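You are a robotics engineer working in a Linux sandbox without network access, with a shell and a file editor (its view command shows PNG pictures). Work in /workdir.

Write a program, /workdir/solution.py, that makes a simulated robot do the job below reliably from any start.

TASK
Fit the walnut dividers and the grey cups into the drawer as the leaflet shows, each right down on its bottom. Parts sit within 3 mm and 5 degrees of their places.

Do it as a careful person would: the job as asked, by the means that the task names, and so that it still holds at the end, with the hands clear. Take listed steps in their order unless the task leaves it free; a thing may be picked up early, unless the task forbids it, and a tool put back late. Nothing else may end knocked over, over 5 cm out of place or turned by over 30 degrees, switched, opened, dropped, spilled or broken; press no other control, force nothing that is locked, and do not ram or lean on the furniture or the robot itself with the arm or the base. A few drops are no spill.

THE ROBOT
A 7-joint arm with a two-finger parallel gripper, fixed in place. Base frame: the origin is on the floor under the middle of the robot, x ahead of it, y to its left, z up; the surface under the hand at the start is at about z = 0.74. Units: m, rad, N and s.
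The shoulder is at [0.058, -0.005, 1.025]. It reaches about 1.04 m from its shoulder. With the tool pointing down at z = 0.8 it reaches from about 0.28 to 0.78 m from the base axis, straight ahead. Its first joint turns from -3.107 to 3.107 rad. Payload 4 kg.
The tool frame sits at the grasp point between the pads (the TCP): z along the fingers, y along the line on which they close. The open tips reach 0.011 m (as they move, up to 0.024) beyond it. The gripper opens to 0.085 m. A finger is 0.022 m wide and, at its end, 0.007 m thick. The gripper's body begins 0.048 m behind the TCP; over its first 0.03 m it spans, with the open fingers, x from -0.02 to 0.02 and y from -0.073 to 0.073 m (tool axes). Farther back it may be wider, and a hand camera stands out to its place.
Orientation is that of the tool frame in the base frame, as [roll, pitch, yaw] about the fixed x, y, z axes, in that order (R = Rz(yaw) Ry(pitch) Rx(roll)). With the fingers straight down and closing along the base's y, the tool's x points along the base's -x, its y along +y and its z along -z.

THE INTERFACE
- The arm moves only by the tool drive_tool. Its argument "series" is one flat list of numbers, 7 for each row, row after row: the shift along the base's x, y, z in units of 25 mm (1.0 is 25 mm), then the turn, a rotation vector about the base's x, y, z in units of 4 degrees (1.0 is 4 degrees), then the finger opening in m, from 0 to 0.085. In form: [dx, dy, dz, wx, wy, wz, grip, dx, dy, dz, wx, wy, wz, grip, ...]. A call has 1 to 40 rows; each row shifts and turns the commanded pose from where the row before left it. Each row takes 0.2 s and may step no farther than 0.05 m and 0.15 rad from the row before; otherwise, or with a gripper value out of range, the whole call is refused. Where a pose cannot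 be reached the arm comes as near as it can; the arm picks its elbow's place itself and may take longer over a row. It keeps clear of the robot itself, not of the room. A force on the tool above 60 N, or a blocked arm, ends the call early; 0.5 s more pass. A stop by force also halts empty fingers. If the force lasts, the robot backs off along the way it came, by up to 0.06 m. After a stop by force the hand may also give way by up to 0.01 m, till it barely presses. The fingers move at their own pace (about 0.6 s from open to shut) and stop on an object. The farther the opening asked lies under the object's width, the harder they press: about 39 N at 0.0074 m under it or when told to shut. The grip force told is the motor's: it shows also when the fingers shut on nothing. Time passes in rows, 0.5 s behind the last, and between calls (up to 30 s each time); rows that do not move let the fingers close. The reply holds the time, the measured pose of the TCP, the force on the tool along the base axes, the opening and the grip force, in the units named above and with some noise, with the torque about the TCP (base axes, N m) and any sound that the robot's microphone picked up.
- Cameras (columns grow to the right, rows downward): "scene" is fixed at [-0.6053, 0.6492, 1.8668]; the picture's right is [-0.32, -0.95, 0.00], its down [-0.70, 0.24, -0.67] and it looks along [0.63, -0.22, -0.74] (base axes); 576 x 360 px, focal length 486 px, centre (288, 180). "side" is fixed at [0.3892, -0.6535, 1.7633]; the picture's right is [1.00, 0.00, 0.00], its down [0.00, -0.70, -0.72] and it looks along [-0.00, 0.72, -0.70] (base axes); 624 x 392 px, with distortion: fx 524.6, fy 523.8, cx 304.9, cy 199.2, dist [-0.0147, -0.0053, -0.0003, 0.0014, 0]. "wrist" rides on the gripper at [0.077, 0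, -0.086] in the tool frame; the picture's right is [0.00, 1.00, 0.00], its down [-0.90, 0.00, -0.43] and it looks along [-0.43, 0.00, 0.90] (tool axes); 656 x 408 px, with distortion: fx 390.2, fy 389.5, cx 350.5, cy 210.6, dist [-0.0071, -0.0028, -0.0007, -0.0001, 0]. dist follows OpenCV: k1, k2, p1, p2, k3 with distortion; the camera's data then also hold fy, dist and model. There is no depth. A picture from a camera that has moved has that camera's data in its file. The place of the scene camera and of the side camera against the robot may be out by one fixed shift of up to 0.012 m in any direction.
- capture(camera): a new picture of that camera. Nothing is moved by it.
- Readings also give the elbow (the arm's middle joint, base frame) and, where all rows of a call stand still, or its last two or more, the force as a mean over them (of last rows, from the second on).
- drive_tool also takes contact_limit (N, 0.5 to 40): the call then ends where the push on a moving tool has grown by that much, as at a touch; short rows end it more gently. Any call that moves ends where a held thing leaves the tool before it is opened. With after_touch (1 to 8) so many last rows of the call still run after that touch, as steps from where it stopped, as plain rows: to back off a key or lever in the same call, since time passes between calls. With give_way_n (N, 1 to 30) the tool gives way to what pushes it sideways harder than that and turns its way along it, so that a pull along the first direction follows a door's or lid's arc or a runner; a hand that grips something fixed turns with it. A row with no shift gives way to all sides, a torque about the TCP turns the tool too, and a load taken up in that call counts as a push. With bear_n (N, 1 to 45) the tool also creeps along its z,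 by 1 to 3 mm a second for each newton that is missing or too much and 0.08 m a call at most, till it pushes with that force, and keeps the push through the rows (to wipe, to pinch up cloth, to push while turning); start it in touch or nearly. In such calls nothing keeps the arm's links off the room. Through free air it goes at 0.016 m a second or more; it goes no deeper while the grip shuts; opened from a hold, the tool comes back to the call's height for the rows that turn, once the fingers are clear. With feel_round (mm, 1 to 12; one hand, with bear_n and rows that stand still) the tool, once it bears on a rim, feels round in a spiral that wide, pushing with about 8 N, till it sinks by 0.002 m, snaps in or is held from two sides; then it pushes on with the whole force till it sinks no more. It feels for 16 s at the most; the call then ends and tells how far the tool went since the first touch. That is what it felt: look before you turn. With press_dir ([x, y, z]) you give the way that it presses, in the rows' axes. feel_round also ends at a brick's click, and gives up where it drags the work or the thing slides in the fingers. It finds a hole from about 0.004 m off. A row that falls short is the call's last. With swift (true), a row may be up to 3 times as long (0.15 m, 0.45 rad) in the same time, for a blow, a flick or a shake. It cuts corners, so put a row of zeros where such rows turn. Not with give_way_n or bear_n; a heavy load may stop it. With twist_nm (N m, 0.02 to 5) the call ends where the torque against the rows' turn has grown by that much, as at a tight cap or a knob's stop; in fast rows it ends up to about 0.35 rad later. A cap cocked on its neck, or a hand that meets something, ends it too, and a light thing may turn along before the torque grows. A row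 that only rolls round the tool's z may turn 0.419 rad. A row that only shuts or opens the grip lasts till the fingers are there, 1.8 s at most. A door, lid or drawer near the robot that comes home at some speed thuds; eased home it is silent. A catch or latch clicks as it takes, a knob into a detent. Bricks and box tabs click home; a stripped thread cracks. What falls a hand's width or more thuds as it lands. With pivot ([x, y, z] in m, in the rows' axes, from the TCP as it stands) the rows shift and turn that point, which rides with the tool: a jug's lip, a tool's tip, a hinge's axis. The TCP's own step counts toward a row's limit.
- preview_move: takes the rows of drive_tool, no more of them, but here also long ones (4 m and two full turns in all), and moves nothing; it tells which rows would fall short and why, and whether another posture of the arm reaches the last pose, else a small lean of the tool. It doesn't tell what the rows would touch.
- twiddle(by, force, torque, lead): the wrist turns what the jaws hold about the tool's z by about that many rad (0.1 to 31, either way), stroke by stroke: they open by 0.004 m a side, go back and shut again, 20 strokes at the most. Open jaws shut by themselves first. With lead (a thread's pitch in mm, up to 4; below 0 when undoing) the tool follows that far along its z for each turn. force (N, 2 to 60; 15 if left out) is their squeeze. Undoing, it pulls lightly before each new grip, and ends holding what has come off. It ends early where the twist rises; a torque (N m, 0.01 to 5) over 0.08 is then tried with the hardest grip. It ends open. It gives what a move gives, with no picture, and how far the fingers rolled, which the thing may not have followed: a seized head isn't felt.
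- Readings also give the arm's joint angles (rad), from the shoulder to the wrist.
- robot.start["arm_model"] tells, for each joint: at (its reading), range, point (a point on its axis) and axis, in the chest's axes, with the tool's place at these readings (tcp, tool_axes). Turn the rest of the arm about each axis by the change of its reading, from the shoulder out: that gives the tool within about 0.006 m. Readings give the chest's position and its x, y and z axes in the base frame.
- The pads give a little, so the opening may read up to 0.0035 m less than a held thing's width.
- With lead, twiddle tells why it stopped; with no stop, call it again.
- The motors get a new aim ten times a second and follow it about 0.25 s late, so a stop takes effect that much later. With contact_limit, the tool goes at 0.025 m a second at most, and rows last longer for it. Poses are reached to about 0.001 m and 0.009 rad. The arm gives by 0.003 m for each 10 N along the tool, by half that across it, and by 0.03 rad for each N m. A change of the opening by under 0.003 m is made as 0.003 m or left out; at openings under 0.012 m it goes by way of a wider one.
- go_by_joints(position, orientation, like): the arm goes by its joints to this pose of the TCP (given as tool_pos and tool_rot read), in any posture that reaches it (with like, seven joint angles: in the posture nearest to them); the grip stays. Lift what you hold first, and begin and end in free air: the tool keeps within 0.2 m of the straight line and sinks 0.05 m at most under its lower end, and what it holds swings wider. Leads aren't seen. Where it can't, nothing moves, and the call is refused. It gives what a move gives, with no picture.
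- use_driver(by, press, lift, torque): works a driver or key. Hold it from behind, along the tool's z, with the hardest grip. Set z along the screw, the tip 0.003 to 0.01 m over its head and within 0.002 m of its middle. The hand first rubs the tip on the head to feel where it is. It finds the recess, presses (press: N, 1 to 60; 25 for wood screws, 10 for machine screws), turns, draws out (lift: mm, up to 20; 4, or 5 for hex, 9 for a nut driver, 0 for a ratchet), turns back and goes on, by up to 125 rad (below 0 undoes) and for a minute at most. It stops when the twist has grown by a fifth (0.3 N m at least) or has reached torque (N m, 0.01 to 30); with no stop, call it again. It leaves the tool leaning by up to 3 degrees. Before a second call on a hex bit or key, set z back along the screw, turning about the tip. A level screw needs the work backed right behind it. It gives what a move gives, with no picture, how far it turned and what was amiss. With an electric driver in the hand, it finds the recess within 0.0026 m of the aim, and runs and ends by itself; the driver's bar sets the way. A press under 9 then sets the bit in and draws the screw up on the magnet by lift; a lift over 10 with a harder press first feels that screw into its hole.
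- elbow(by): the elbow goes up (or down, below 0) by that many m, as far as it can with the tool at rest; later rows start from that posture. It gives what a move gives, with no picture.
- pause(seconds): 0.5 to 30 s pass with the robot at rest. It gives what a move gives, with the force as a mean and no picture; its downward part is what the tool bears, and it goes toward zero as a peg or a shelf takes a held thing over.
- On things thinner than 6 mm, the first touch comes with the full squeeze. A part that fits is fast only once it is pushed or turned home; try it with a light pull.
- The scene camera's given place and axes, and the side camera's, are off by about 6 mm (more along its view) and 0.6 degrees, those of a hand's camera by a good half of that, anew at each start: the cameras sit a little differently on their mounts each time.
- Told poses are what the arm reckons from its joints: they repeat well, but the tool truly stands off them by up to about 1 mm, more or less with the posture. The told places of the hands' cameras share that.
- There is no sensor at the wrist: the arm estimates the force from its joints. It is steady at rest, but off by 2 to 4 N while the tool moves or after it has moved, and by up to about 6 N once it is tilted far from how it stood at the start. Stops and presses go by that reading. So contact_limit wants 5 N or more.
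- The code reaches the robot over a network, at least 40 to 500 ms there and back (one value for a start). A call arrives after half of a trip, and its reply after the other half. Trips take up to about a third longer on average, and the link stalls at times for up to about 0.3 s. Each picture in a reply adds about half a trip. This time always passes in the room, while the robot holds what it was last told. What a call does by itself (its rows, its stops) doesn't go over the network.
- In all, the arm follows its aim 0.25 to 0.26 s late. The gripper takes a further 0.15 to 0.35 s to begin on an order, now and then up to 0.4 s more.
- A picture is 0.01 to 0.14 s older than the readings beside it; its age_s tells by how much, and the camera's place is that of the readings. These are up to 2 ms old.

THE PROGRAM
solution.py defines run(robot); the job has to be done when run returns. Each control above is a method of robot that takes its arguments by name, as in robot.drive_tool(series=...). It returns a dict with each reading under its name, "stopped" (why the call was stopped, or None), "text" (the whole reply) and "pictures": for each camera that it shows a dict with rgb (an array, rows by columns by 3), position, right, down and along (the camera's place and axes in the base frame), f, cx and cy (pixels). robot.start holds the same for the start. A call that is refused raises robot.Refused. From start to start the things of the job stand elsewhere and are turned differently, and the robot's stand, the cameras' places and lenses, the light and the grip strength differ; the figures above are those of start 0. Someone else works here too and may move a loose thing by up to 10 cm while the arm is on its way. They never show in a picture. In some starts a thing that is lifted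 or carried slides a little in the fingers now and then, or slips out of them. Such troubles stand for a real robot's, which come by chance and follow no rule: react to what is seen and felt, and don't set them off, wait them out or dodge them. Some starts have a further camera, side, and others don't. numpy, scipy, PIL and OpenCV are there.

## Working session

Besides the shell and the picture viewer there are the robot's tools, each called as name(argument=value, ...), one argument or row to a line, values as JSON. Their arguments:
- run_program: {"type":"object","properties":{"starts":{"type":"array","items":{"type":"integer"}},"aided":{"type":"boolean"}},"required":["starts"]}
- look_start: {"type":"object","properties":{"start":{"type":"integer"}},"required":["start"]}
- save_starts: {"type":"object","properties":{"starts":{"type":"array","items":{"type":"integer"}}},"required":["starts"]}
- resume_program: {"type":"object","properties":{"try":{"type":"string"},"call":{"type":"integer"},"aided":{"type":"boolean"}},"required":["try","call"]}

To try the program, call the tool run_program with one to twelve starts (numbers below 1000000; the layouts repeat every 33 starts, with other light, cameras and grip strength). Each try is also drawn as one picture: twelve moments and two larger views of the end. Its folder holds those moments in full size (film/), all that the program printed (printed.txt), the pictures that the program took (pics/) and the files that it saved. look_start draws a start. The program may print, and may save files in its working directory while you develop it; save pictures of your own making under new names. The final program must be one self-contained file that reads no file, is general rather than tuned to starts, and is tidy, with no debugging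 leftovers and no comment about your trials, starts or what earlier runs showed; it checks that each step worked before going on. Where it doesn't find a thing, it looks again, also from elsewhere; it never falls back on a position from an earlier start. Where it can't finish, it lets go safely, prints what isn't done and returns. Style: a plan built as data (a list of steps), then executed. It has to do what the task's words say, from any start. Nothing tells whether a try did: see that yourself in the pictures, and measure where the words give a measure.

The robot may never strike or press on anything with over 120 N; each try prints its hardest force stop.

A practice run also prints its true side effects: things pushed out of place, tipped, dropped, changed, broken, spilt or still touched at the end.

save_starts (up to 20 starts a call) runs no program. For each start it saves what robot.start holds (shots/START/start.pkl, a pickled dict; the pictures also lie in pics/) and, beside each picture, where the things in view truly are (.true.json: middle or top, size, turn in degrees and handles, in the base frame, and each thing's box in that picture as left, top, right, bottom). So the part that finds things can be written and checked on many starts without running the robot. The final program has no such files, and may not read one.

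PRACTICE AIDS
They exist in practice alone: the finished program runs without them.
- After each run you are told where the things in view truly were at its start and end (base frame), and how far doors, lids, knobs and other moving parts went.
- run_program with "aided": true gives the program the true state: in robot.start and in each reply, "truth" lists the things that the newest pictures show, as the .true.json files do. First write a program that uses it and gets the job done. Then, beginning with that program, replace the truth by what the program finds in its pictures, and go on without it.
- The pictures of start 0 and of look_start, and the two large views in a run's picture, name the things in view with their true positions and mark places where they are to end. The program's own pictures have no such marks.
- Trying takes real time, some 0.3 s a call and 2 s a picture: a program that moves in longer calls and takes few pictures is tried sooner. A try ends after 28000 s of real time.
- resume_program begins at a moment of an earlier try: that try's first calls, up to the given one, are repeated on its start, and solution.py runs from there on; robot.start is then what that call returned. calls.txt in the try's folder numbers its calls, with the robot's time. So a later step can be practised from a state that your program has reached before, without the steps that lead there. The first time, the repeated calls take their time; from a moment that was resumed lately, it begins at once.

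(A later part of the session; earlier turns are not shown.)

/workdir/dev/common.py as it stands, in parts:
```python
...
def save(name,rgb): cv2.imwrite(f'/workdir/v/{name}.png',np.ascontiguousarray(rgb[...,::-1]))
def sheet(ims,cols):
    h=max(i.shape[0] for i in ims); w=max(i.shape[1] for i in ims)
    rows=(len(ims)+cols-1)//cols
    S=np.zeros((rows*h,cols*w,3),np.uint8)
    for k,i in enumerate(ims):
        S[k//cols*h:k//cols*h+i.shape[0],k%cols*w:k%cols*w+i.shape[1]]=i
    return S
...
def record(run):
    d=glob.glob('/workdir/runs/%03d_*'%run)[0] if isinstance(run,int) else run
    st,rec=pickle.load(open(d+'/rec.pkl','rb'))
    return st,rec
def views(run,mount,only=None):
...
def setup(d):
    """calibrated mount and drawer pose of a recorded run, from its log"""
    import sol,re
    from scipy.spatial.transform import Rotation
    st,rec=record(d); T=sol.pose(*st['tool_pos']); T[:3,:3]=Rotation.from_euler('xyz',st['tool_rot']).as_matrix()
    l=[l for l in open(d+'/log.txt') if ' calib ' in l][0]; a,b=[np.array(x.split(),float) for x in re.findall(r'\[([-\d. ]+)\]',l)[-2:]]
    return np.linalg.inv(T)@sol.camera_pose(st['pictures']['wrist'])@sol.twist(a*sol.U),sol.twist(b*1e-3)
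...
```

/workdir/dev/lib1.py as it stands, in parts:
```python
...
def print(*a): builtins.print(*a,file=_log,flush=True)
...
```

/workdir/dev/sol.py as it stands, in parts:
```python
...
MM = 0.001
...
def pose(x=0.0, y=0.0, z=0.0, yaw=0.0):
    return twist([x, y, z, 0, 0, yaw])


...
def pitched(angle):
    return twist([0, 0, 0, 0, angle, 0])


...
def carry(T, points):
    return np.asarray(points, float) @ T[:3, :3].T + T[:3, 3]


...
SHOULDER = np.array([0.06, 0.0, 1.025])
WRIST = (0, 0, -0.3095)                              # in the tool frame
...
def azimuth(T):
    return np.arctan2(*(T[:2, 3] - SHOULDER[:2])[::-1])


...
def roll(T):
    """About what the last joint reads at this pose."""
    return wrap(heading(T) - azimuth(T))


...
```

```bash
cd /workdir; sed -n 260,520p src/p4_job.py
```

```text
                break
            else:
                self.arm.line(raised(self.arm.aim, 4 * MM))
        raise Trouble(f"the {self.load.kind} does not go in")

    def sink(self):
        """Down till the part meets the floor, or as far as the fingers may go."""
        lowest = FLOOR - self.load.slid + (self.load.grasp.spare or -3 * MM)
        rows = self.arm.rows_to(self.at(min(FLOOR + 16 * MM, self.height())), 4 * MM)
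        rows += [self.at(height) for height in np.arange(lowest, min(FLOOR + 16 * MM, self.height()), 1.5 * MM)[::-1]]
        free = self.arm.drive(rows, contact_limit=GENTLE)
        note("  sink", self.shift / MM, free, self.offset() / U, self.arm.force)

    def run(self):
        self.approach()
        for ledge in self.ledges:
            self.clear(ledge)
        self.sink()


# ----------------------------------------------------------------------------------- the job

STRAIGHT_DOWN = 17 * DEG    # the tool's tilt at which the camera looks straight down
SURVEY = [(-0.28, -0.06), (-0.45, -0.06), (-0.45, 0.18), (-0.3, 0.18), (-0.08, 0.18), (0.16, 0.18),
          (0.38, 0.18), (0.42, -0.06), (0.26, -0.06)]
# Where along its half length a part is pressed till it is right down, and with how many N.
PRESSES = [(0, GENTLE), (0, 15), (0.5, 15), (-0.5, 15), (0, 15), (0.8, 20), (-0.8, 20), (0, 20)]


class Job:
    def __init__(self, robot):
        self.robot, self.arm = robot, Arm(robot)
        self.drawer, self.filled, self.parts, self.slots, self.load = None, DRAWER, [], [], None
        self.surveys = 0

    def bodies(self):
        return [(self.filled, self.drawer)] + [(KINDS[p.kind].solid, p.pose) for p in self.parts]

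    def look_at(self, frame, x, y, distance, facing=90, tilt=STRAIGHT_DOWN):
        """A picture of the point x, y of a frame on the table."""
        like = pose(yaw=yaw_of(frame) + facing * DEG) @ pitched(-tilt) @ FINGERS_DOWN
        return self.arm.look_from(self.arm.viewpoint(carry(frame, [x, y, 0.05]), distance, like))

    def places_to_look(self):
        """Where the drawer was last, where the scene camera has it, and then all round the robot's front."""
        if self.drawer is not None:
            yield self.drawer
        spotted = spot_drawer([View(self.robot.capture(camera="scene")["pictures"]["scene"])])
        if spotted is not None:
            yield spotted
        for side in np.array([30, 0, 60, -30]) * DEG:
            yield pose(z=TABLE_Z, yaw=side) @ pose(0.5, yaw=-np.pi / 2)

    def find_drawer(self):
        """Gets a good picture of the drawer from right above it."""
        for rough in self.places_to_look():
            for _ in range(3):
                view = self.look_at(rough, 0, 0, 0.42)
                spotted = spot_drawer([view])
                if spotted is None:
                    break
                found = max((fit([view], self.filled, spotted @ pose(yaw=turn), (15, 10, 5, 0.5, 0.5, 3),
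                                 reaches=(12, 10, 8, 6, 4, 3, 2)) for turn in (0, np.pi)), key=lambda f: f.match)
                note("drawer", found.match, untwist(found.pose) / MM)
                above, rough = norm(difference(rough, found.pose)) < 0.1, levelled(found.pose, TABLE_Z)
                if above and found.match > 0.65:
                    self.drawer = rough
                    return view, found
        raise Trouble("the drawer is nowhere to be seen")

    def calibrate(self):
        """Finds the drawer, and learns from it how the camera sits on the hand."""
        for _ in range(3):
            views, fits = map(list, zip(self.find_drawer()))
            for x, y, facing in [(0.1, 0, 90), (0.1, 0, 180), (-0.1, 0, 90), (-0.1, 0, 0)]:
                views.append(self.look_at(self.drawer, x, y, 0.24, facing, 0))
                fits.append(search(views[-1:], DRAWER, fits[0].pose, (8, 8, 5, 0.5, 0.5, 1), span=8 * MM))
            if min(found.match for found in fits) > 0.55:
                correction, self.drawer = calibrate(views, fits)
                self.arm.mount = self.arm.mount @ correction
                note("calib", [(round(float(f.match), 2), f.count) for f in fits], untwist(correction) / U, untwist(self.drawer) / MM)
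                return
        raise Trouble("the drawer cannot be made out")

    def survey(self):
        """Looks for the loose parts, each time from other places."""
        shift = 0.06 * np.array([np.sin(2.4 * self.surveys), np.cos(2.4 * self.surveys)]) * (self.surveys > 0)
        self.surveys += 1
        self.parts = spot_parts([self.look_at(self.drawer, *(point + shift), 0.40) for point in SURVEY], self.drawer)
        self.slots = [slot for slot in self.slots if all(norm(slot[:2, 3] - p.pose[:2, 3]) > 0.02 for p in self.parts)]
        note("survey", len(self.parts), [(p.kind[:2], *(carry(inv(self.drawer), p.pose[:3, 3])[:2] / MM).round().astype(int).tolist()) for p in self.parts])

    def pick(self, grasp):
        """Looks at the part from close by, takes it and lifts it clear."""
        arm, part, kind = self.arm, grasp.part, KINDS[grasp.part.kind]
        tool, half = part.pose @ grasp.grip, kind.solid.bounds[0, 1]
        end = carry(part.pose, [half * grasp.grip[0, 0], 0, kind.solid.bounds[2, 1]])
        arm.grip = WIDE_OPEN
        views = []
        if half > 0.05:
            middle = carry(part.pose, [0, 0, PLATE])
            aslant = part.pose @ twist([0, 0, 0, 18 * DEG * np.sign(carry(inv(part.pose), SHOULDER)[1]) * -1, 0, 0]) @ grasp.grip
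            views.append(arm.look_from(arm.viewpoint(middle, 0.15 + 1.4 * half, aslant, 0)))
        views.append(arm.look_from(arm.viewpoint(end, 0.14 + 0.7 * half, tool, 11 * DEG)))
        found = search(views, kind.solid, part.pose, (5, 5, 0.3, 0.1, 0.1, 4), apart_from(self.bodies(), part), 4 * MM)
        note("PICK", part.kind, "tilt", np.degrees(np.arccos(np.clip(-tool[2, 2], -1, 1))), "roll", roll(tool) / DEG, "seen", found.match, found.count, untwist(inv(part.pose) @ found.pose) / U, true_part(found.pose))
        if found.match < kind.match:
            raise Trouble(f"the {part.kind} is not where it was")

        tool = found.pose @ grasp.grip
        tips = carry(tool, [0, 0, 0.02])
        over = lambda height: within_reach(raised(tool, height), tips + [0, 0, height], 0.73)
        arm.grip, tight, _ = jaws(part.kind, grasp.grip)
        arm.travel(over(36 * MM))
        if not arm.line(over(0), 5 * MM, contact_limit=10):
            raise Trouble(f"the fingers met something beside the {part.kind}")
        arm.set_grip(tight)
        if arm.squeeze < 10 and tight:
            arm.set_grip(tight - 3.5 * MM)
        note("shut", arm.opening / MM, difference(tool, arm.tool) / U, arm.force, arm.squeeze)
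        if abs(arm.opening - width_of(part.kind, grasp.grip)) > 3.5 * MM:
            raise Trouble(f"the fingers did not close on the {part.kind}")

        # The fingers square the part and bring it to their middle; the rest of their error stays.
        held = inv(grasp.grip @ twist(untwist(inv(tool) @ arm.tool) * (1, 0, 1, 0, 1, 0)))
        home = arm.tool @ held
        self.load = Load(grasp, held, levelled(home, home[2, 3]))
        self.parts = [p for p in self.parts if norm(p.pose[:3, 3] - part.pose[:3, 3]) > MM]
        if not arm.drive([over(height * MM) for height in (2, 5, 10, 16, 24, 36, 50, 60)]):
            raise Trouble(f"the {part.kind} did not come up: {arm.stopped}")

    def holds(self):
        return self.load is not None and self.arm.opening > width_of(self.load.kind, self.load.grasp.grip) - 4 * MM

    def let_go(self):
        """Opens the fingers a little and draws them up."""
        self.arm.set_grip(min(self.arm.opening + 7 * MM, WIDE_OPEN))
        self.load = None
        self.arm.line(raised(self.arm.aim, 0.06))

    def put_down(self, goal):
        """Stands the part in hand in a slot, or a cup on the table."""
        arm, load = self.arm, self.load
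        arm.line(raised(arm.aim, max(0, CARRY - arm.aim[2, 3])), 6 * MM)
        over = lambda height, across=0: within_reach(
            goal @ pose(0, across * MM, height) @ inv(load.held), carry(goal, [0, 0, height + 0.02]), 0.73)
        arm.travel(over(45 * MM), CARRY)
        _, change = load.compare(arm.look(), load.SLIDES)
        load.slide(-change[2] * (change[2] < -3 * MM))
        arm.anchor()
        for across in (0, 1, -1, 2, -2, 3, -3):
            arm.glide(arm.rows_to(over(24 * MM, across), 0.01))
            arm.line(over(-7 * MM, across), 2 * MM, contact_limit=GENTLE)
            height = (inv(goal) @ arm.tool @ load.held)[2, 3]
            note("put down", across, height / MM, load.slid / MM, arm.force)
            if height < 7 * MM or load.kind == "cup":
                break
        self.parts.append(Part(load.kind, goal))
        self.slots = [slot for slot in self.slots if norm(slot[:3, 3] - goal[:3, 3]) > 10 * MM]
        self.let_go()

    def take(self, step):
        """Picks a part for the step. One that has no room for the hand is first stood in another slot."""
        for _ in range(2):
            among = [part for part in self.parts if part.kind == step.kind]
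            grasp = choose_grasp((g for p in among for g in seating_grasps(step, p, self.drawer)), self.bodies())
            if grasp:
                return self.pick(grasp)
            if step.kind == "short divider":
                grasp = choose_grasp((g for p in among for g in standing_grasps(p, self.slots)), self.bodies())
            if not grasp:
                break
            self.pick(grasp)
            self.put_down(grasp.goal)
        raise Trouble(f"no {step.kind} is within reach" if among else f"no {step.kind} is to be seen")

    def press_home(self, step):
        """Presses on a part in its place. The height of the touch tells whether it is right down."""
        arm, (_, half), _, (_, top) = self.arm, *KINDS[step.kind].solid.bounds
        arm.grip, turn = 0.047 if step.kind == "cup" else 0.0, heading(arm.aim)
        for along, force in PRESSES:
            spot = carry(self.drawer @ seat_of(step), [along * half * (half > 0.05), 0, top])
            touch = pose(*spot, turn) @ FINGERS_DOWN @ pose(z=-tip_reach(arm.grip))
            clear = raised(touch, max(0.035, arm.aim[2, 3] - touch[2, 3]))
            arm.travel(clear)
            rows = arm.rows_to(raised(touch, 4 * MM), 4 * MM) + [raised(touch, h * MM) for h in range(3, -6, -1)]
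            met = not arm.drive(rows, contact_limit=force)
            height = arm.tool[2, 3] - touch[2, 3]
            note("  PRESS", along, met, height / MM, arm.force, true_part(self.drawer @ seat_of(step)))
            arm.line(clear, 0.015)
            if height < -3 * MM:
                break
            if not along and height < 2.8 * MM:
                return
        raise Trouble(f"the {step.kind} is not right down in its place")

    def recover(self):
        """Puts back what is still in hand; otherwise looks where everything is now."""
        if self.holds():
            return self.put_down(self.load.home)
        self.let_go()
        self.arm.grip = WIDE_OPEN
        self.find_drawer()
        self.survey()

    def fit_part(self, step):
        for attempt in range(8):
            try:
                if attempt:
                    self.recover()
                self.take(step)
                Insertion(self, step).run()
                if step.kind in ("crossbar", "short divider"):
                    self.slots.append(self.load.home)
                self.let_go()
                self.press_home(step)
            except (Trouble, self.robot.Refused) as trouble:
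                note("TROUBLE", str(trouble)[:100])
                continue
            self.filled = self.filled.joined(KINDS[step.kind].solid, seat_of(step))
            return
        raise Trouble(f"the {step.kind} could not be fitted")

    def withdraw(self):
        """Stands what is still in hand back in its place, and lifts the hand clear."""
        with suppress(Trouble, self.robot.Refused):
            if self.holds():
                self.put_down(self.load.home)
        with suppress(Trouble, self.robot.Refused):
            self.let_go()
            self.arm.travel(raised(self.arm.aim, max(0, 1.0 - self.arm.aim[2, 3])))


U = np.repeat([MM, DEG], 3)


def run(robot):
    job, left = Job(robot), list(PLAN)
    try:
        job.calibrate()
        job.survey()
        while left:
            mark(job)
            job.fit_part(left[0])
            left.pop(0)
    except (Trouble, robot.Refused) as trouble:
        print(f"Stopped: {trouble}.")
    job.withdraw()
    for step in left:
        print(f"Not done: the {step.kind} of panel {step.panel}, at x {step.x} mm, y {step.y} mm in the drawer.")
```

```bash
cd /workdir/dev; for f in build.py ed.py rec.py resume.py common.py xdrop.py t26.py lg.sh sm.sh; do echo "=== $f"; cat $f; done; ls ../runs | tr '\n' ' '; du -sh ../runs
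```

```text
=== build.py
import sys,glob
src=''.join(open(f).read() for f in sorted(glob.glob('/workdir/src/p[0-9]_*.py')))
open('/workdir/dev/sol.py','w').write(src)
if len(sys.argv)>1:
    extra=''.join(open('/workdir/dev/'+f).read() for f in sys.argv[1:] if f!='final')
    open('/workdir/solution.py','w').write(src+extra)
=== ed.py
def sub(p,*pairs):
    p=__import__('glob').glob('/workdir/src/%s*'%p)[0] if not p.startswith('/') else p
    s=open(p).read()
    for a,b in pairs:
        assert s.count(a)==1,(a,s.count(a))
        s=s.replace(a,b)
    open(p,'w').write(s)
def between(p,a,b,new):
    p=__import__('glob').glob('/workdir/src/%s*'%p)[0]
    s=open(p).read(); assert s.count(a)==1,(a,s.count(a)); i=s.index(a); j=s.index(b,i) if b else len(s)
    open(p,'w').write(s[:i]+new+s[j:])
=== rec.py


# ---- development only
import pickle as _pk, os as _os, time as _time, traceback as _tb
np.set_printoptions(precision=2, suppress=True, linewidth=220)
_log = open("log.txt", "w"); _rec = []; _pics = [0]
def note(*a):
    print("#%d p%d" % (len(_rec), _pics[0]), *[round(float(x), 2) if isinstance(x, (float, np.floating)) else x for x in a], file=_log, flush=True)
class _Recorder:
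    def __init__(s, r): s.r = r; s.start = r.start; s.Refused = r.Refused
    def __getattr__(s, n):
        def call(**k):
            rep = getattr(s.r, n)(**k); keep = dict(rep)
            if rep.get("pictures"):
                _pics[0] += 1
                keep["pictures"] = {c: {**p, "rgb": cv2.imencode(".png", np.asarray(p["rgb"], np.uint8))[1]} for c, p in rep["pictures"].items()}
            _rec.append((n, k, keep))
            if rep.get("stopped") or "sound" in rep["text"] or "hear" in rep["text"]: note("  !!", n, (rep["stopped"] or "").split(";")[0][:90], [l for l in rep["text"].split("\n") if "sound" in l or "hear" in l])
            return rep
        return call
_run = run
def run(robot):
    t = _time.time()
    try: _run(_Recorder(robot))
    except BaseException as e: note("CRASH", repr(e), _tb.format_exc().split("\n")[-4:-2]); print(_tb.format_exc())
    finally:
        note("real", _time.time() - t, "cpu", _time.process_time())
        _pk.dump((robot.start, _rec), open("rec.pkl", "wb"))
_marks = []
def mark(job):
    st = {k: v for k, v in job.__dict__.items() if k not in ("robot", "arm", "filled", "parts")}
    st["parts"] = [tuple(p) for p in job.parts]
    _marks.append((_base[0] + len(_rec), st, {k: v for k, v in job.arm.__dict__.items() if k != "robot"}))
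    _pk.dump(_marks, open("marks.pkl", "wb")); note("MARK", _base[1] + len(_marks) - 1, "call", _marks[-1][0], "t", _rec and [r[2]["t"] for r in _rec if "t" in r[2]][-1])
_base = [0, 0]

def true_part(T):
    tr = _rec[-1][2].get("truth")
    if not tr: return ""
    c = carry(T, [0, 0, 0.022]); t = min(tr, key=lambda t: norm(c - t["centre"]) + ("block" in t["name"] or "drawer" in t["name"]))
    return "TRUE %s d=%s tilt %s z %s" % (t["name"][:5], (carry(inv(T), t["centre"]) - [0, 0, 0.022]).round(4) * 1000, t["tilt"], np.array(t["foot_top_z"]) * 1000 - 740)
=== resume.py
# usage: resume.py RUN MARK [LAST] -> solution.py that goes on from that mark
import sys,glob,pickle,base64,subprocess
d=glob.glob('/workdir/runs/%s*'%sys.argv[1])[0]; marks=pickle.load(open(d+'/marks.pkl','rb')); k=int(sys.argv[2]); last=int(sys.argv[3]) if len(sys.argv)>3 else 13
first=int([l for l in open(d+'/log.txt') if 'MARK' in l][0].split()[3]); m=marks[k-first]
src=''.join(open(f).read() for f in sorted(glob.glob('/workdir/src/p[0-9]_*.py')))
src+='''

def run(robot):
    import base64
    call, st, arm = _pk.loads(base64.b64decode(%r)); _base[:] = call, %d
    job = Job.__new__(Job); job.robot = robot; job.__dict__.update(st); job.parts = [Part(*p) for p in st["parts"]]
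    job.arm = Arm.__new__(Arm); job.arm.__dict__.update(arm); job.arm.robot = robot
    job.filled = DRAWER; job.load = None
    for step in PLAN[:%d]: job.filled = job.filled.joined(KINDS[step.kind].solid, seat_of(step))
    for step in PLAN[%d:%d]:
        mark(job)
        job.fit_part(step)
    job.arm.grip = WIDE_OPEN
    job.look_at(job.drawer, 0, 0, 0.36)
'''%(base64.b64encode(pickle.dumps(m)),k,k,k,last)
open('/workdir/solution.py','w').write(src+''.join(open('/workdir/dev/'+f).read() for f in sys.argv[4:]+['rec.py'])); print('try',d.split('/')[-1],'call',m[0])
=== common.py
import pickle, json, glob, numpy as np, cv2
def load(s): return pickle.load(open(f'/workdir/shots/{s}/start.pkl','rb'))
def truth(s):
    out=[]
    for f in sorted(glob.glob(f'/workdir/shots/{s}/pics/*.true.json')):
        for t in json.load(open(f))['things']:
            if not any(t['name']==o['name'] and t['centre']==o['centre'] for o in out): out.append(t)
    return out
def save(name,rgb): cv2.imwrite(f'/workdir/v/{name}.png',np.ascontiguousarray(rgb[...,::-1]))
def sheet(ims,cols):
    h=max(i.shape[0] for i in ims); w=max(i.shape[1] for i in ims)
    rows=(len(ims)+cols-1)//cols
    S=np.zeros((rows*h,cols*w,3),np.uint8)
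    for k,i in enumerate(ims):
        S[k//cols*h:k//cols*h+i.shape[0],k%cols*w:k%cols*w+i.shape[1]]=i
    return S
np.set_printoptions(precision=2,suppress=True,linewidth=200)
def draw(view,items,k=1.5,mask=False):
    import sol
    im=np.clip(view.image,0,255).astype(np.uint8)
    if mask: im[view.free==0,1]=im[view.free==0,1]//2+100
    im=cv2.resize(im,None,fx=k,fy=k,interpolation=cv2.INTER_CUBIC)
    for i,(so,T) in enumerate(items):
        for u in sol.outline(view,so,T,items[:i]+items[i+1:])[1]: cv2.circle(im,tuple(np.round(((u+.5)*k-.5)*16).astype(int)),10,(0,0,255),-1,cv2.LINE_AA,4)
    return im
def record(run):
    d=glob.glob('/workdir/runs/%03d_*'%run)[0] if isinstance(run,int) else run
    st,rec=pickle.load(open(d+'/rec.pkl','rb'))
    return st,rec
def views(run,mount,only=None):
    import sol
    from scipy.spatial.transform import Rotation
    st,rec=record(run); last=st; out=[]
    for i,(n,k,rep) in enumerate(rec):
        if 'tool_pos' in rep: last=rep
        if rep.get('pictures'):
            if only is not None and len(out)+1 not in only: out.append(None); continue
            c,p=list(rep['pictures'].items())[0]; p={**p,'rgb':cv2.imdecode(p['rgb'],1)}
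            T=sol.pose(*last['tool_pos']); T[:3,:3]=Rotation.from_euler('xyz',last['tool_rot']).as_matrix()
            v=sol.View(p,T,mount,last['opening']) if c=='wrist' else sol.View(p); v.rgb=p['rgb']; v.call=i+1; v.truth=rep.get('truth'); out.append(v)
    return out
def setup(d):
    """calibrated mount and drawer pose of a recorded run, from its log"""
    import sol,re
    from scipy.spatial.transform import Rotation
    st,rec=record(d); T=sol.pose(*st['tool_pos']); T[:3,:3]=Rotation.from_euler('xyz',st['tool_rot']).as_matrix()
    l=[l for l in open(d+'/log.txt') if ' calib ' in l][0]; a,b=[np.array(x.split(),float) for x in re.findall(r'\[([-\d. ]+)\]',l)[-2:]]
    return np.linalg.inv(T)@sol.camera_pose(st['pictures']['wrist'])@sol.twist(a*sol.U),sol.twist(b*1e-3)
def marks_in(d,word): return [int(l.split()[1][1:]) for l in open(d+'/log.txt') if l.split()[2:3]==[word]]
=== xdrop.py


# ---- practice: let parts fall, to have fallen parts to work on
def drop(job, step, row):
    arm = job.arm; real = arm.robot; state = {"n": None}
    class Dropper:
        def __getattr__(s, n): return getattr(real, n)
        def drive_tool(s, series, **k):
            if job.load is not None:
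                state["n"] = state["n"] or 0; rows = np.array(series).reshape(-1, 7)
                for i in range(len(rows)):
                    state["n"] += 1
                    if state["n"] >= row: rows[i, 6] = width_of(step.kind, job.load.grasp.grip) + 0.008
                    if state["n"] >= row + 3: rows[i, :6] = 0
                rep = real.drive_tool(series=rows.ravel().tolist(), **k)
                if state["n"] >= row: rep = {**rep, "stopped": "the held thing left the tool"}
                return rep
            return real.drive_tool(series=series, **k)
    arm.robot = Dropper()
    try:
        job.take(step); Insertion(job, step).approach()
    except Trouble as t: note("DROPPED", step.kind, row, str(t)[:50], carry(inv(job.drawer), arm.tool[:3, 3]) / MM)
    arm.robot = real; job.load = None; arm.grip = WIDE_OPEN
    return arm.tool

def _run(robot):
    job = Job(robot); job.calibrate(); job.survey(); mark(job)
    rng = np.random.default_rng(int(robot.start["tool_pos"][0] * 1e4) % 997); spots = []
    for i in (0, 2, 4, 10, 8):
        if i == 8: job.parts = [p for p in job.parts if p.kind != "short divider" or abs(carry(inv(job.drawer), p.pose[:3, 3])[1] - y0) > 0.06]
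        before = list(job.parts)
        spots.append(drop(job, PLAN[i], int(rng.integers(6, 17))))
        if i == 4: y0 = [carry(inv(job.drawer), p.pose[:3, 3])[1] for p in before if not any(p is q for q in job.parts)][0]
        x, y, _ = carry(inv(job.drawer), spots[-1][:3, 3])
        for lean in ((-20, -12), (20, -12), (0, 20)):
            like = pose(yaw=yaw_of(job.drawer)) @ twist([0, 0, 0, -lean[1] * DEG, lean[0] * DEG, 0]) @ pose(yaw=np.pi / 2) @ pitched(-STRAIGHT_DOWN) @ FINGERS_DOWN
            job.arm.look_from(job.arm.viewpoint(carry(job.drawer, [x, y, 0.03]), 0.34, like))
        note("SEEN", PLAN[i].kind)
    job.find_drawer(); job.survey(); mark(job)
=== t26.py
from common import *
import sol,time,sys
from sol import *
sol.note=lambda *a: print('     ',*[round(x,2) if isinstance(x,float) else x for x in a])
ims=[]
for d in sys.argv[1:]:
    d='/workdir/runs/'+d; mount,D=setup(d); k=marks_in(d,'survey')[-1]
    vs=views(d,mount,range(k-9,k+1))[k-10:k]; t=time.time()
    parts=spot_parts(vs,D); blocks=spot_blocks(vs,D,parts)
    print(d[-11:],len(parts),len(blocks),round(time.time()-t,1))
    for name in KINDS:
        for _ in range(sum(s.kind==name for s in PLAN)-sum(p.kind==name for p in parts)):
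            t=time.time()
            bodies=[(DRAWER,D)]+shapes(parts)+shapes(blocks,BLOCKS)
            alike=shapes(p for p in parts if (p.kind=='cup')==(name=='cup'))+[(BOARD,D)]*(name!='cup')
            T=spot_fallen(vs,D,name,bodies,alike)
            if T is not None:
                c=carry(T,KINDS[name].solid.middle); tr=min((t for v in vs for t in v.truth if name.split()[-1] in t['name'] and name[:4] in t['name']),key=lambda t:norm(c-t['centre']))
                print('   ',name,'err',(c-tr['centre'])/MM,'tilt %.0f true %s'%(np.degrees(np.arccos(T[2,2])),tr['tilt']),'%.1fs'%(time.time()-t))
                parts.append(Part(name,T))
                v=nearest_views(vs,KINDS[name].solid,T)[0]; im=draw(v,[(KINDS[name].solid,T)]+bodies,1); u=v.project(c[None])[0].astype(int)
                im=np.pad(im,((110,110),(150,150),(0,0)))[u[1]:u[1]+220,u[0]:u[0]+300]; ims.append(im)
save('show',sheet(ims,5))
=== lg.sh
#!/bin/bash
# compact log of a run
cat /workdir/runs/$1*/log.txt | grep -v -e ' up ' -e ' down ' -e ' open ' -e 'as much as was' -e '^  ' | sed 's/  */ /g; s/\[ /[/g; s/ \]/]/g; s/Step(panel=., kind=//' | cut -c1-${2:-170}
=== sm.sh
#!/bin/bash
# one-paragraph summary of each run folder
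for d in /workdir/runs/$1*; do echo "== $(basename $d) pushes $(grep -c ' push [0-9]' $d/log.txt) failed $(grep -c FAILED $d/log.txt) rubs $(grep -c ' rub' $d/log.txt) last $(grep MARK $d/log.txt | tail -1 | cut -d' ' -f3-4) surveys $(grep ' survey' $d/log.txt | cut -d' ' -f4 | tr '\n' ' ')"; grep -e TROUBLE -e CRASH -e 'put down' -e '!!' $d/log.txt | grep -v 'as much as was asked \[\]' | sed 's/  */ /g' | cut -c1-${2:-130} | head -${3:-12}; done
002_start1 004_start4 005_start4 006_start4 007_start4 008_start15 008_start16 008_start19 008_start2 008_start20 008_start7 009_start16 010_start16 011_start16 012_start4 013_start4 014_start4 015_start4 016_start4 017_start4 018_start4 019_start4 020_start4 021_start0 021_start19 021_start2 021_start5 022_start2 023_start2 024_start1 024_start10 024_start11 024_start12 024_start13 024_start14 024_start2 024_start3 024_start6 024_start7 024_start8 024_start9 026_start1 026_start10 026_start11 026_start13 026_start17 026_start18 026_start19 026_start21 026_start22 026_start23 026_start30 026_start32 027_start1 027_start16 027_start21 027_start23 028_start12 028_start16 028_start23 028_start26 028_start3 028_start7 1.2G	../runs
```

View /workdir/start0/pics/000_scene.png

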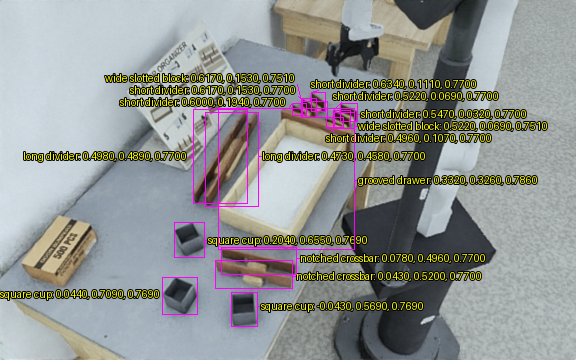

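```bash
cd /workdir/dev; python3 build.py; time python3 t26.py 028_start12 028_start16 028_start26 028_start3 028_start7 2>&1 | cut -c1-170
```

```text
028_start12 9 4 6.4
      fallen long divider 0.85 734 [203.76] [ 0.76 34.34 29.67  0.12 -0.58  0.06]
    long divider err [-0.3  -1.05 -1.37] tilt 1 true 0 8.0s
      fallen crossbar 0.9 457 [295.] [-99.43  66.82  64.59 -66.03  59.39 -48.18]
    crossbar err [ 0.05 -0.77  0.4 ] tilt 85 true 86 6.0s
      fallen short divider 0.76 99 [241.99] [255.34  90.6    7.51 -52.55 -72.6   78.04]
    short divider err [0.32 0.42 4.76] tilt 81 true 90 4.7s
      fallen cup 0.84 207 [-40.43] [-120.16  -57.17   35.25  -32.04   87.12   31.79]
    cup err [ 0.01 -0.26 -1.89] tilt 91 true 90 6.3s
028_start16 10 4 5.6
      fallen long divider 0.8 758 [492.17] [ 0.09 12.76 43.58 89.14 -6.45  7.59]
    long divider err [-3.58  4.99  0.61] tilt 89 true 90 7.3s
      fallen short divider 0.61 100 [164.91] [171.43 -21.5   39.47 -41.2   -9.23   3.29]
    short divider err [ 8.55 -2.26  0.58] tilt 42 true 90 5.0s
      fallen cup 0.41 224 [-35.45] [-431.82   72.09   38.29  -19.04   12.04  -41.38]
    cup err [28.47 -5.02 10.12] tilt 22 true 90 4.1s
028_start26 10 4 5.6
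      fallen long divider 0.54 802 [208.31] [ -8.3   92.24  46.43 144.74  -2.39  -5.58]
      fallen crossbar 0.43 557 [269.41] [-93.25  97.86  57.14   2.65  56.75 168.67]
      fallen short divider 0.83 186 [598.7] [-109.79   -4.27   31.18  -43.33  -72.06   46.59]
    short divider err [-143.48  188.85   16.19] tilt 81 true 90 6.1s
/028_start3 11 4 7.2
      fallen long divider 0.64 824 [421.97] [11.63 14.11 38.86 75.27  8.56 -4.66]
    long divider err [ 20.69 -20.09  -5.39] tilt 76 true 90 7.9s
      fallen short divider 0.65 146 [180.44] [-179.12    9.1    71.24  -10.24 -115.58 -127.1 ]
    short divider err [-244.97  397.03   40.9 ] tilt 85 true 0 5.7s
/028_start7 11 4 7.0
      fallen long divider 0.93 833 [160.28] [-0.14 35.04 31.38  0.39  0.78 -0.21]
    long divider err [ 0.3  -0.12  0.5 ] tilt 1 true 0 7.7s
      fallen short divider 0.87 158 [528.11] [123.08 -28.94  10.3   84.22  28.38  29.79]
    short divider err [ 0.26 -0.32 -1.52] tilt 88 true 90 5.6s
real	1m58.682s
user	3m4.133s
sys	0m1.145s
```

View /workdir/v/show.png

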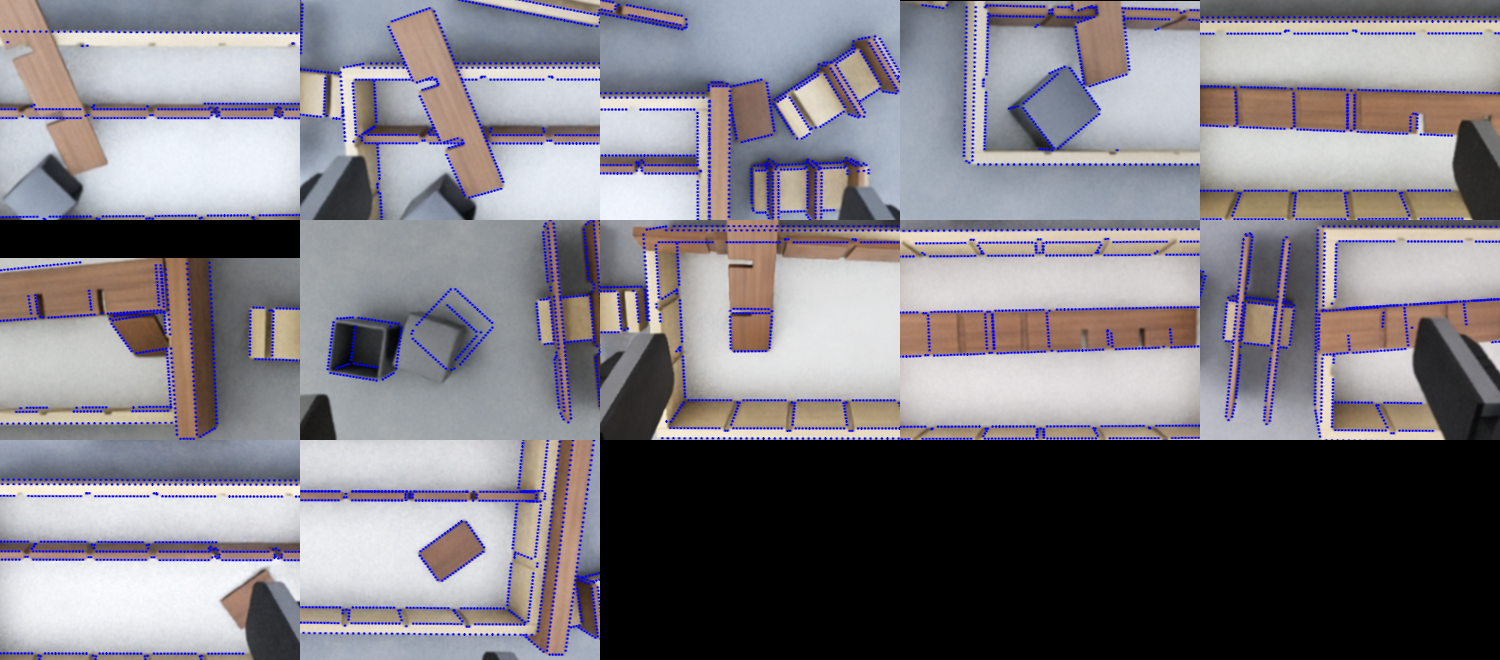

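```bash
cd /workdir/dev; cat > t27.py <<'E'
from common import *
import sol,sys
from sol import *
ims=[]
for d in ['028_start12','028_start16','028_start26','028_start3','028_start7','028_start23']:
    d='/workdir/runs/'+d; mount,D=setup(d)
    for l in open(d+'/log.txt'):
        if 'SEEN' in l:
            k=int(l.split()[1][1:]); name=' '.join(l.split()[3:])
            if name!=sys.argv[1]: continue
            vs=views(d,mount,range(k-2,k+1))[k-3:k]
            print(d[-7:],k,[(t['tilt'],(carry(inv(D),t['centre'])/MM).round()) for t in vs[0].truth if name.split()[-1] in t['name'] and name[:4] in t['name'] and t['tilt']>2])
            ims+=[cv2.resize(v.rgb,None,fx=.55,fy=.55,interpolation=cv2.INTER_AREA) for v in vs]
save('show',sheet(ims,3 if len(ims)<16 else 6))
E
python3 t27.py cup; for k in crossbar "long divider" "short divider"; do cp ../v/show.png ../v/keep.png; python3 t27.py "$k"; cp ../v/show.png "../v/seen_${k:0:4}.png"; cp ../v/keep.png ../v/show.png; done
```

```text
start12 33 [(90, array([-120.,  -57.,   37.]))]
start16 33 [(90, array([-456.,   56.,   28.]))]
start26 33 []
_start3 33 []
_start7 33 []
start12 25 [(89, array([-107.,   74.,   65.]))]
start16 25 []
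start26 25 [(98, array([-102.,   53.,   68.]))]
_start3 25 []
_start7 25 []
start23 25 [(89, array([-239.,   60.,   26.]))]
start12 20 []
start16 20 [(90, array([ 6., 12., 43.]))]
start26 20 [(9, array([-7., 84., 61.]))]
_start3 20 [(90, array([-31.,  11.,  45.]))]
_start7 20 []
start23 20 [(43, array([-67., 128.,  18.]))]
start12 29 []
start12 37 [(90, array([256.,  90.,   3.]))]
start16 29 [(90, array([164., -26.,  39.]))]
start16 37 [(90, array([164., -26.,  39.]))]
start26 29 []
start26 37 [(90, array([ 79., 139.,  15.]))]
_start3 29 []
_start3 37 []
_start7 29 [(90, array([123., -29.,  12.]))]
_start7 37 [(90, array([123., -29.,  12.])), (5, array([314., 195.,  30.]))]
start23 29 [(90, array([60., 14., 12.]))]
```

View /workdir/v/show.png

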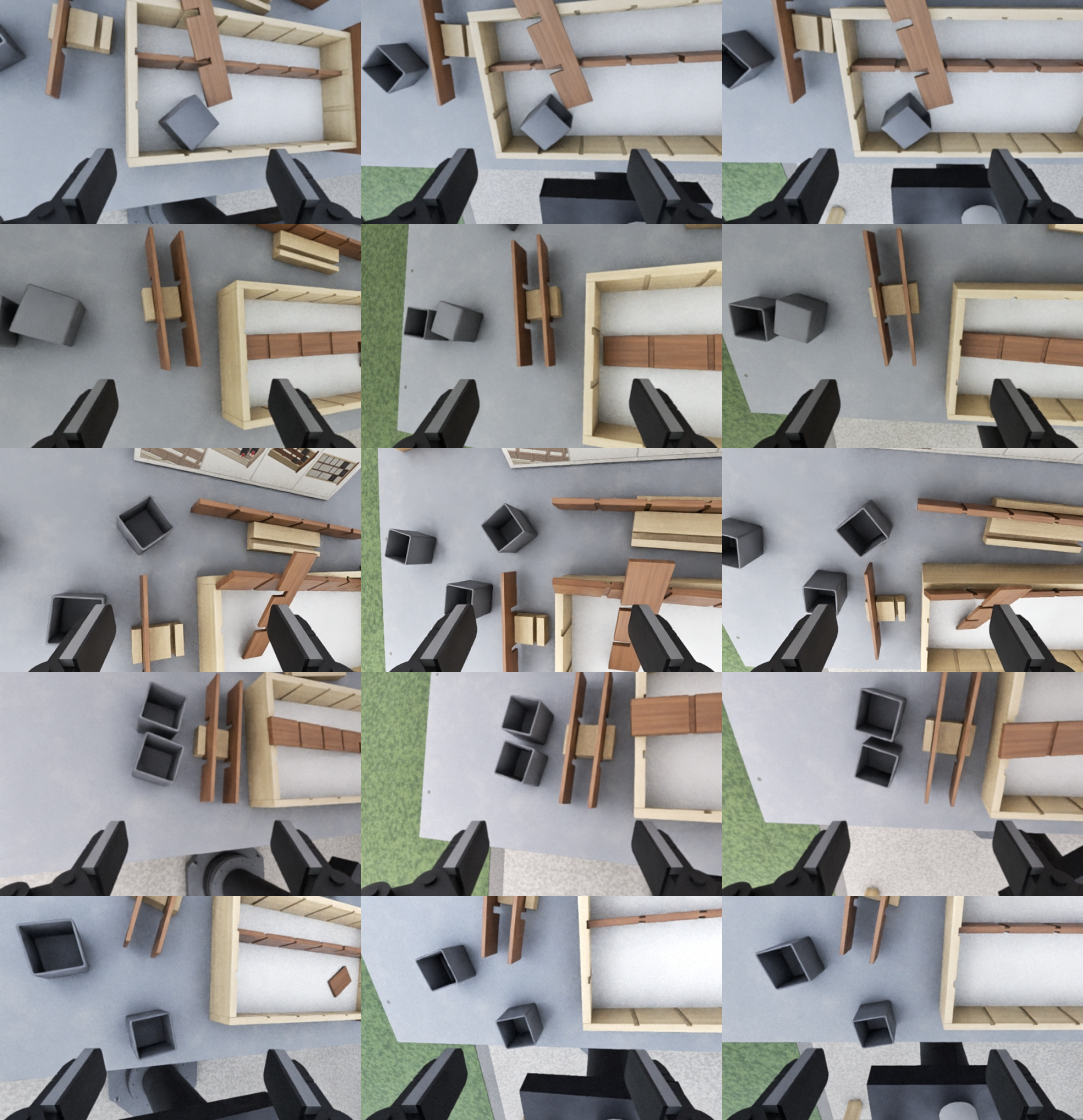

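```bash
cd /workdir/dev; cat > t28.py <<'E'
from common import *
from sol import *
st,rec=record('/workdir/runs/028_start12')
m=st['arm_model']; print({k:(v if k!='joints' else None) for k,v in m.items()} if isinstance(m,dict) else m)
for j in m['joints']: print(j)
def wrist_angles(T,UP=0.4208,FO=0.3143):
    wrist=carry(T,WRIST)-SHOULDER; far=min(norm(wrist),UP+FO)
    dip=np.arccos(np.clip((FO**2+far**2-UP**2)/(2*FO*far),-1,1))-np.arcsin(wrist[2]/norm(wrist))
    forearm=pose(yaw=azimuth(pose(*carry(T,WRIST))))@pitched(np.pi/2+dip)
    return Rotation.from_matrix((inv(forearm)@T)[:3,:3]).as_euler('ZYZ')
for n,k,r in rec[::12]:
    if 'tool_pos' in r:
        T=pose(*r['tool_pos']); T[:3,:3]=Rotation.from_euler('xyz',r['tool_rot']).as_matrix()
        print(np.array(r['joint angles']),wrist_angles(T),round(roll(T),2))
E
python3 t28.py; cat plan.py
```

```text
{'at': [-0.53302, 0.4311, -1.03463, 1.61548, 0.38031, 1.31319, 2.58379], 'range': [[-3.05433, 3.05433], [-2.19911, 2.19911], [-3.05433, 3.05433], [0.03491, 2.53073], [-3.05433, 3.05433], [-2.04204, 2.04204], [-3.05433, 3.05433]], 'point': [[0.06, 0.0, -0.1284], [0.0573, -0.0046, 0.0], [0.1298, -0.0548, 0.1911], [0.2028, -0.0941, 0.3845], [0.3711, 0.0182, 0.3339], [0.4578, 0.0728, 0.307], [0.4578, 0.073, 0.1396]], 'axis': [[0.0, 0.0, 1.0], [0.5081, 0.8613, 0.0], [-0.36, 0.2124, -0.9085], [-0.4131, 0.8368, 0.3593], [-0.8197, -0.5136, 0.2538], [-0.5309, 0.8474, 0.0002], [-0.0007, -0.0007, 1.0]], 'slides': [False, False, False, False, False, False, False], 'tcp': [0.4579, 0.0731, -0.0025], 'tool_axes': [[-1.0, -0.0018, -0.0007], [-0.0018, 1.0, 0.0007], [0.0007, 0.0007, -1.0]]}
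from common import *
import sol,sys
from sol import *
ims=[]
for s in map(int,sys.argv[1:]):
    tr=truth(s); d=[t for t in tr if 'grooved' in t['name']]
    D=pose(*d[0]['centre'][:2],.74,d[0]['yaw']*DEG)@pose(-.0095) if d else spot_drawer([View(load(s)['pictures']['scene'])])
    im=np.full((330,660,3),255,np.uint8)
    px=lambda P:np.c_[360+carry(inv(D),P)[:,0]*550,190-carry(inv(D),P)[:,1]*550].round().astype(np.int32)
    for t in tr:
        T=pose(*t['centre'],t['yaw']*DEG); a,b=np.array(t['size'][:2])/2
        cv2.polylines(im,[px(carry(T,[(a,b,0),(a,-b,0),(-a,-b,0),(-a,b,0)]))],True,(150,60,0) if 'divider' in t['name'] or 'cross' in t['name'] else (0,0,0),1)
    cv2.polylines(im,[px(carry(D,[(.2067,.123,0),(.2067,-.123,0),(.2254,-.123,0),(.2254,.123,0)]))],True,(255,0,0),1)
    c=px(np.array([[0.06,0,0]]))[0]; 
    for r in (0.28,0.72): cv2.circle(im,tuple(map(int,c)),int(r*550),(0,160,0),1)
    cv2.putText(im,str(s),(5,20),0,0.7,(255,0,0),2); ims.append(im)
save('show',sheet(ims,2))
print({(t['name'],tuple(t['size'])) for s in range(33) for t in truth(s)})Traceback (most recent call last):
  File "/workdir/dev/t28.py", line 5, in <module>
    for j in m['joints']: print(j)
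             ~^^^^^^^^^^
KeyError: 'joints'
```

```bash
cd /workdir/dev; sed -i "/m\['joints'\]/d; s/m=st\['arm_model'\].*//; s/rec\[::12\]/rec[::9]/" t28.py; python3 t28.py; python3 plan.py 0 1 2 3 4 5
```

```text
[-0.35  0.27 -0.26  1.95  0.09  0.93  1.62] [-0.    0.92  1.44] 1.71
[-0.67  0.51  0.03  1.1  -0.21  1.31  0.72] [0.19 1.31 2.43] 0.58
[0.56 0.3  0.05 1.45 0.2  1.16 0.82] [-0.22  1.17  2.34] 0.99
[ 0.53  0.77  0.02  1.16 -0.01  1.22 -0.62] [-0.    1.22 -2.51] -0.63
[-0.1   0.2  -0.14  1.83 -0.25  0.92  0.02] [0.28 0.92 3.09] -0.26
[-0.58  0.51 -0.01  1.88  0.01  0.75  0.58] [-0.    0.75  2.56] 0.59
[ 0.69  0.72 -0.43  1.67  0.37  0.85  0.45] [0.   0.8  2.38] 0.76
[-0.26  0.56  0.12  1.54 -0.07  1.03  0.84] [0.   1.03 2.36] 0.78
[ 0.15  0.12 -0.06  1.53  0.05  1.41 -0.21] [-0.05  1.41 -2.93] -0.16
[-1.1   0.27  0.26  1.46 -0.36  1.36  1.41] [0.29 1.34 1.8 ] 1.09
{('grooved drawer', (0.433, 0.248, 0.092)), ('wide slotted block', (0.13, 0.05, 0.022)), ('long divider', (0.395, 0.009, 0.044)), ('drawer leaflet', (0.42, 0.193, 0.265)), ('short divider', (0.006, 0.065, 0.044)), ('long slotted block', (0.072, 0.16, 0.022)), ('notched crossbar', (0.006, 0.202, 0.044)), ('narrow slotted block', (0.076, 0.048, 0.022)), ('square cup', (0.057, 0.057, 0.058))}
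```

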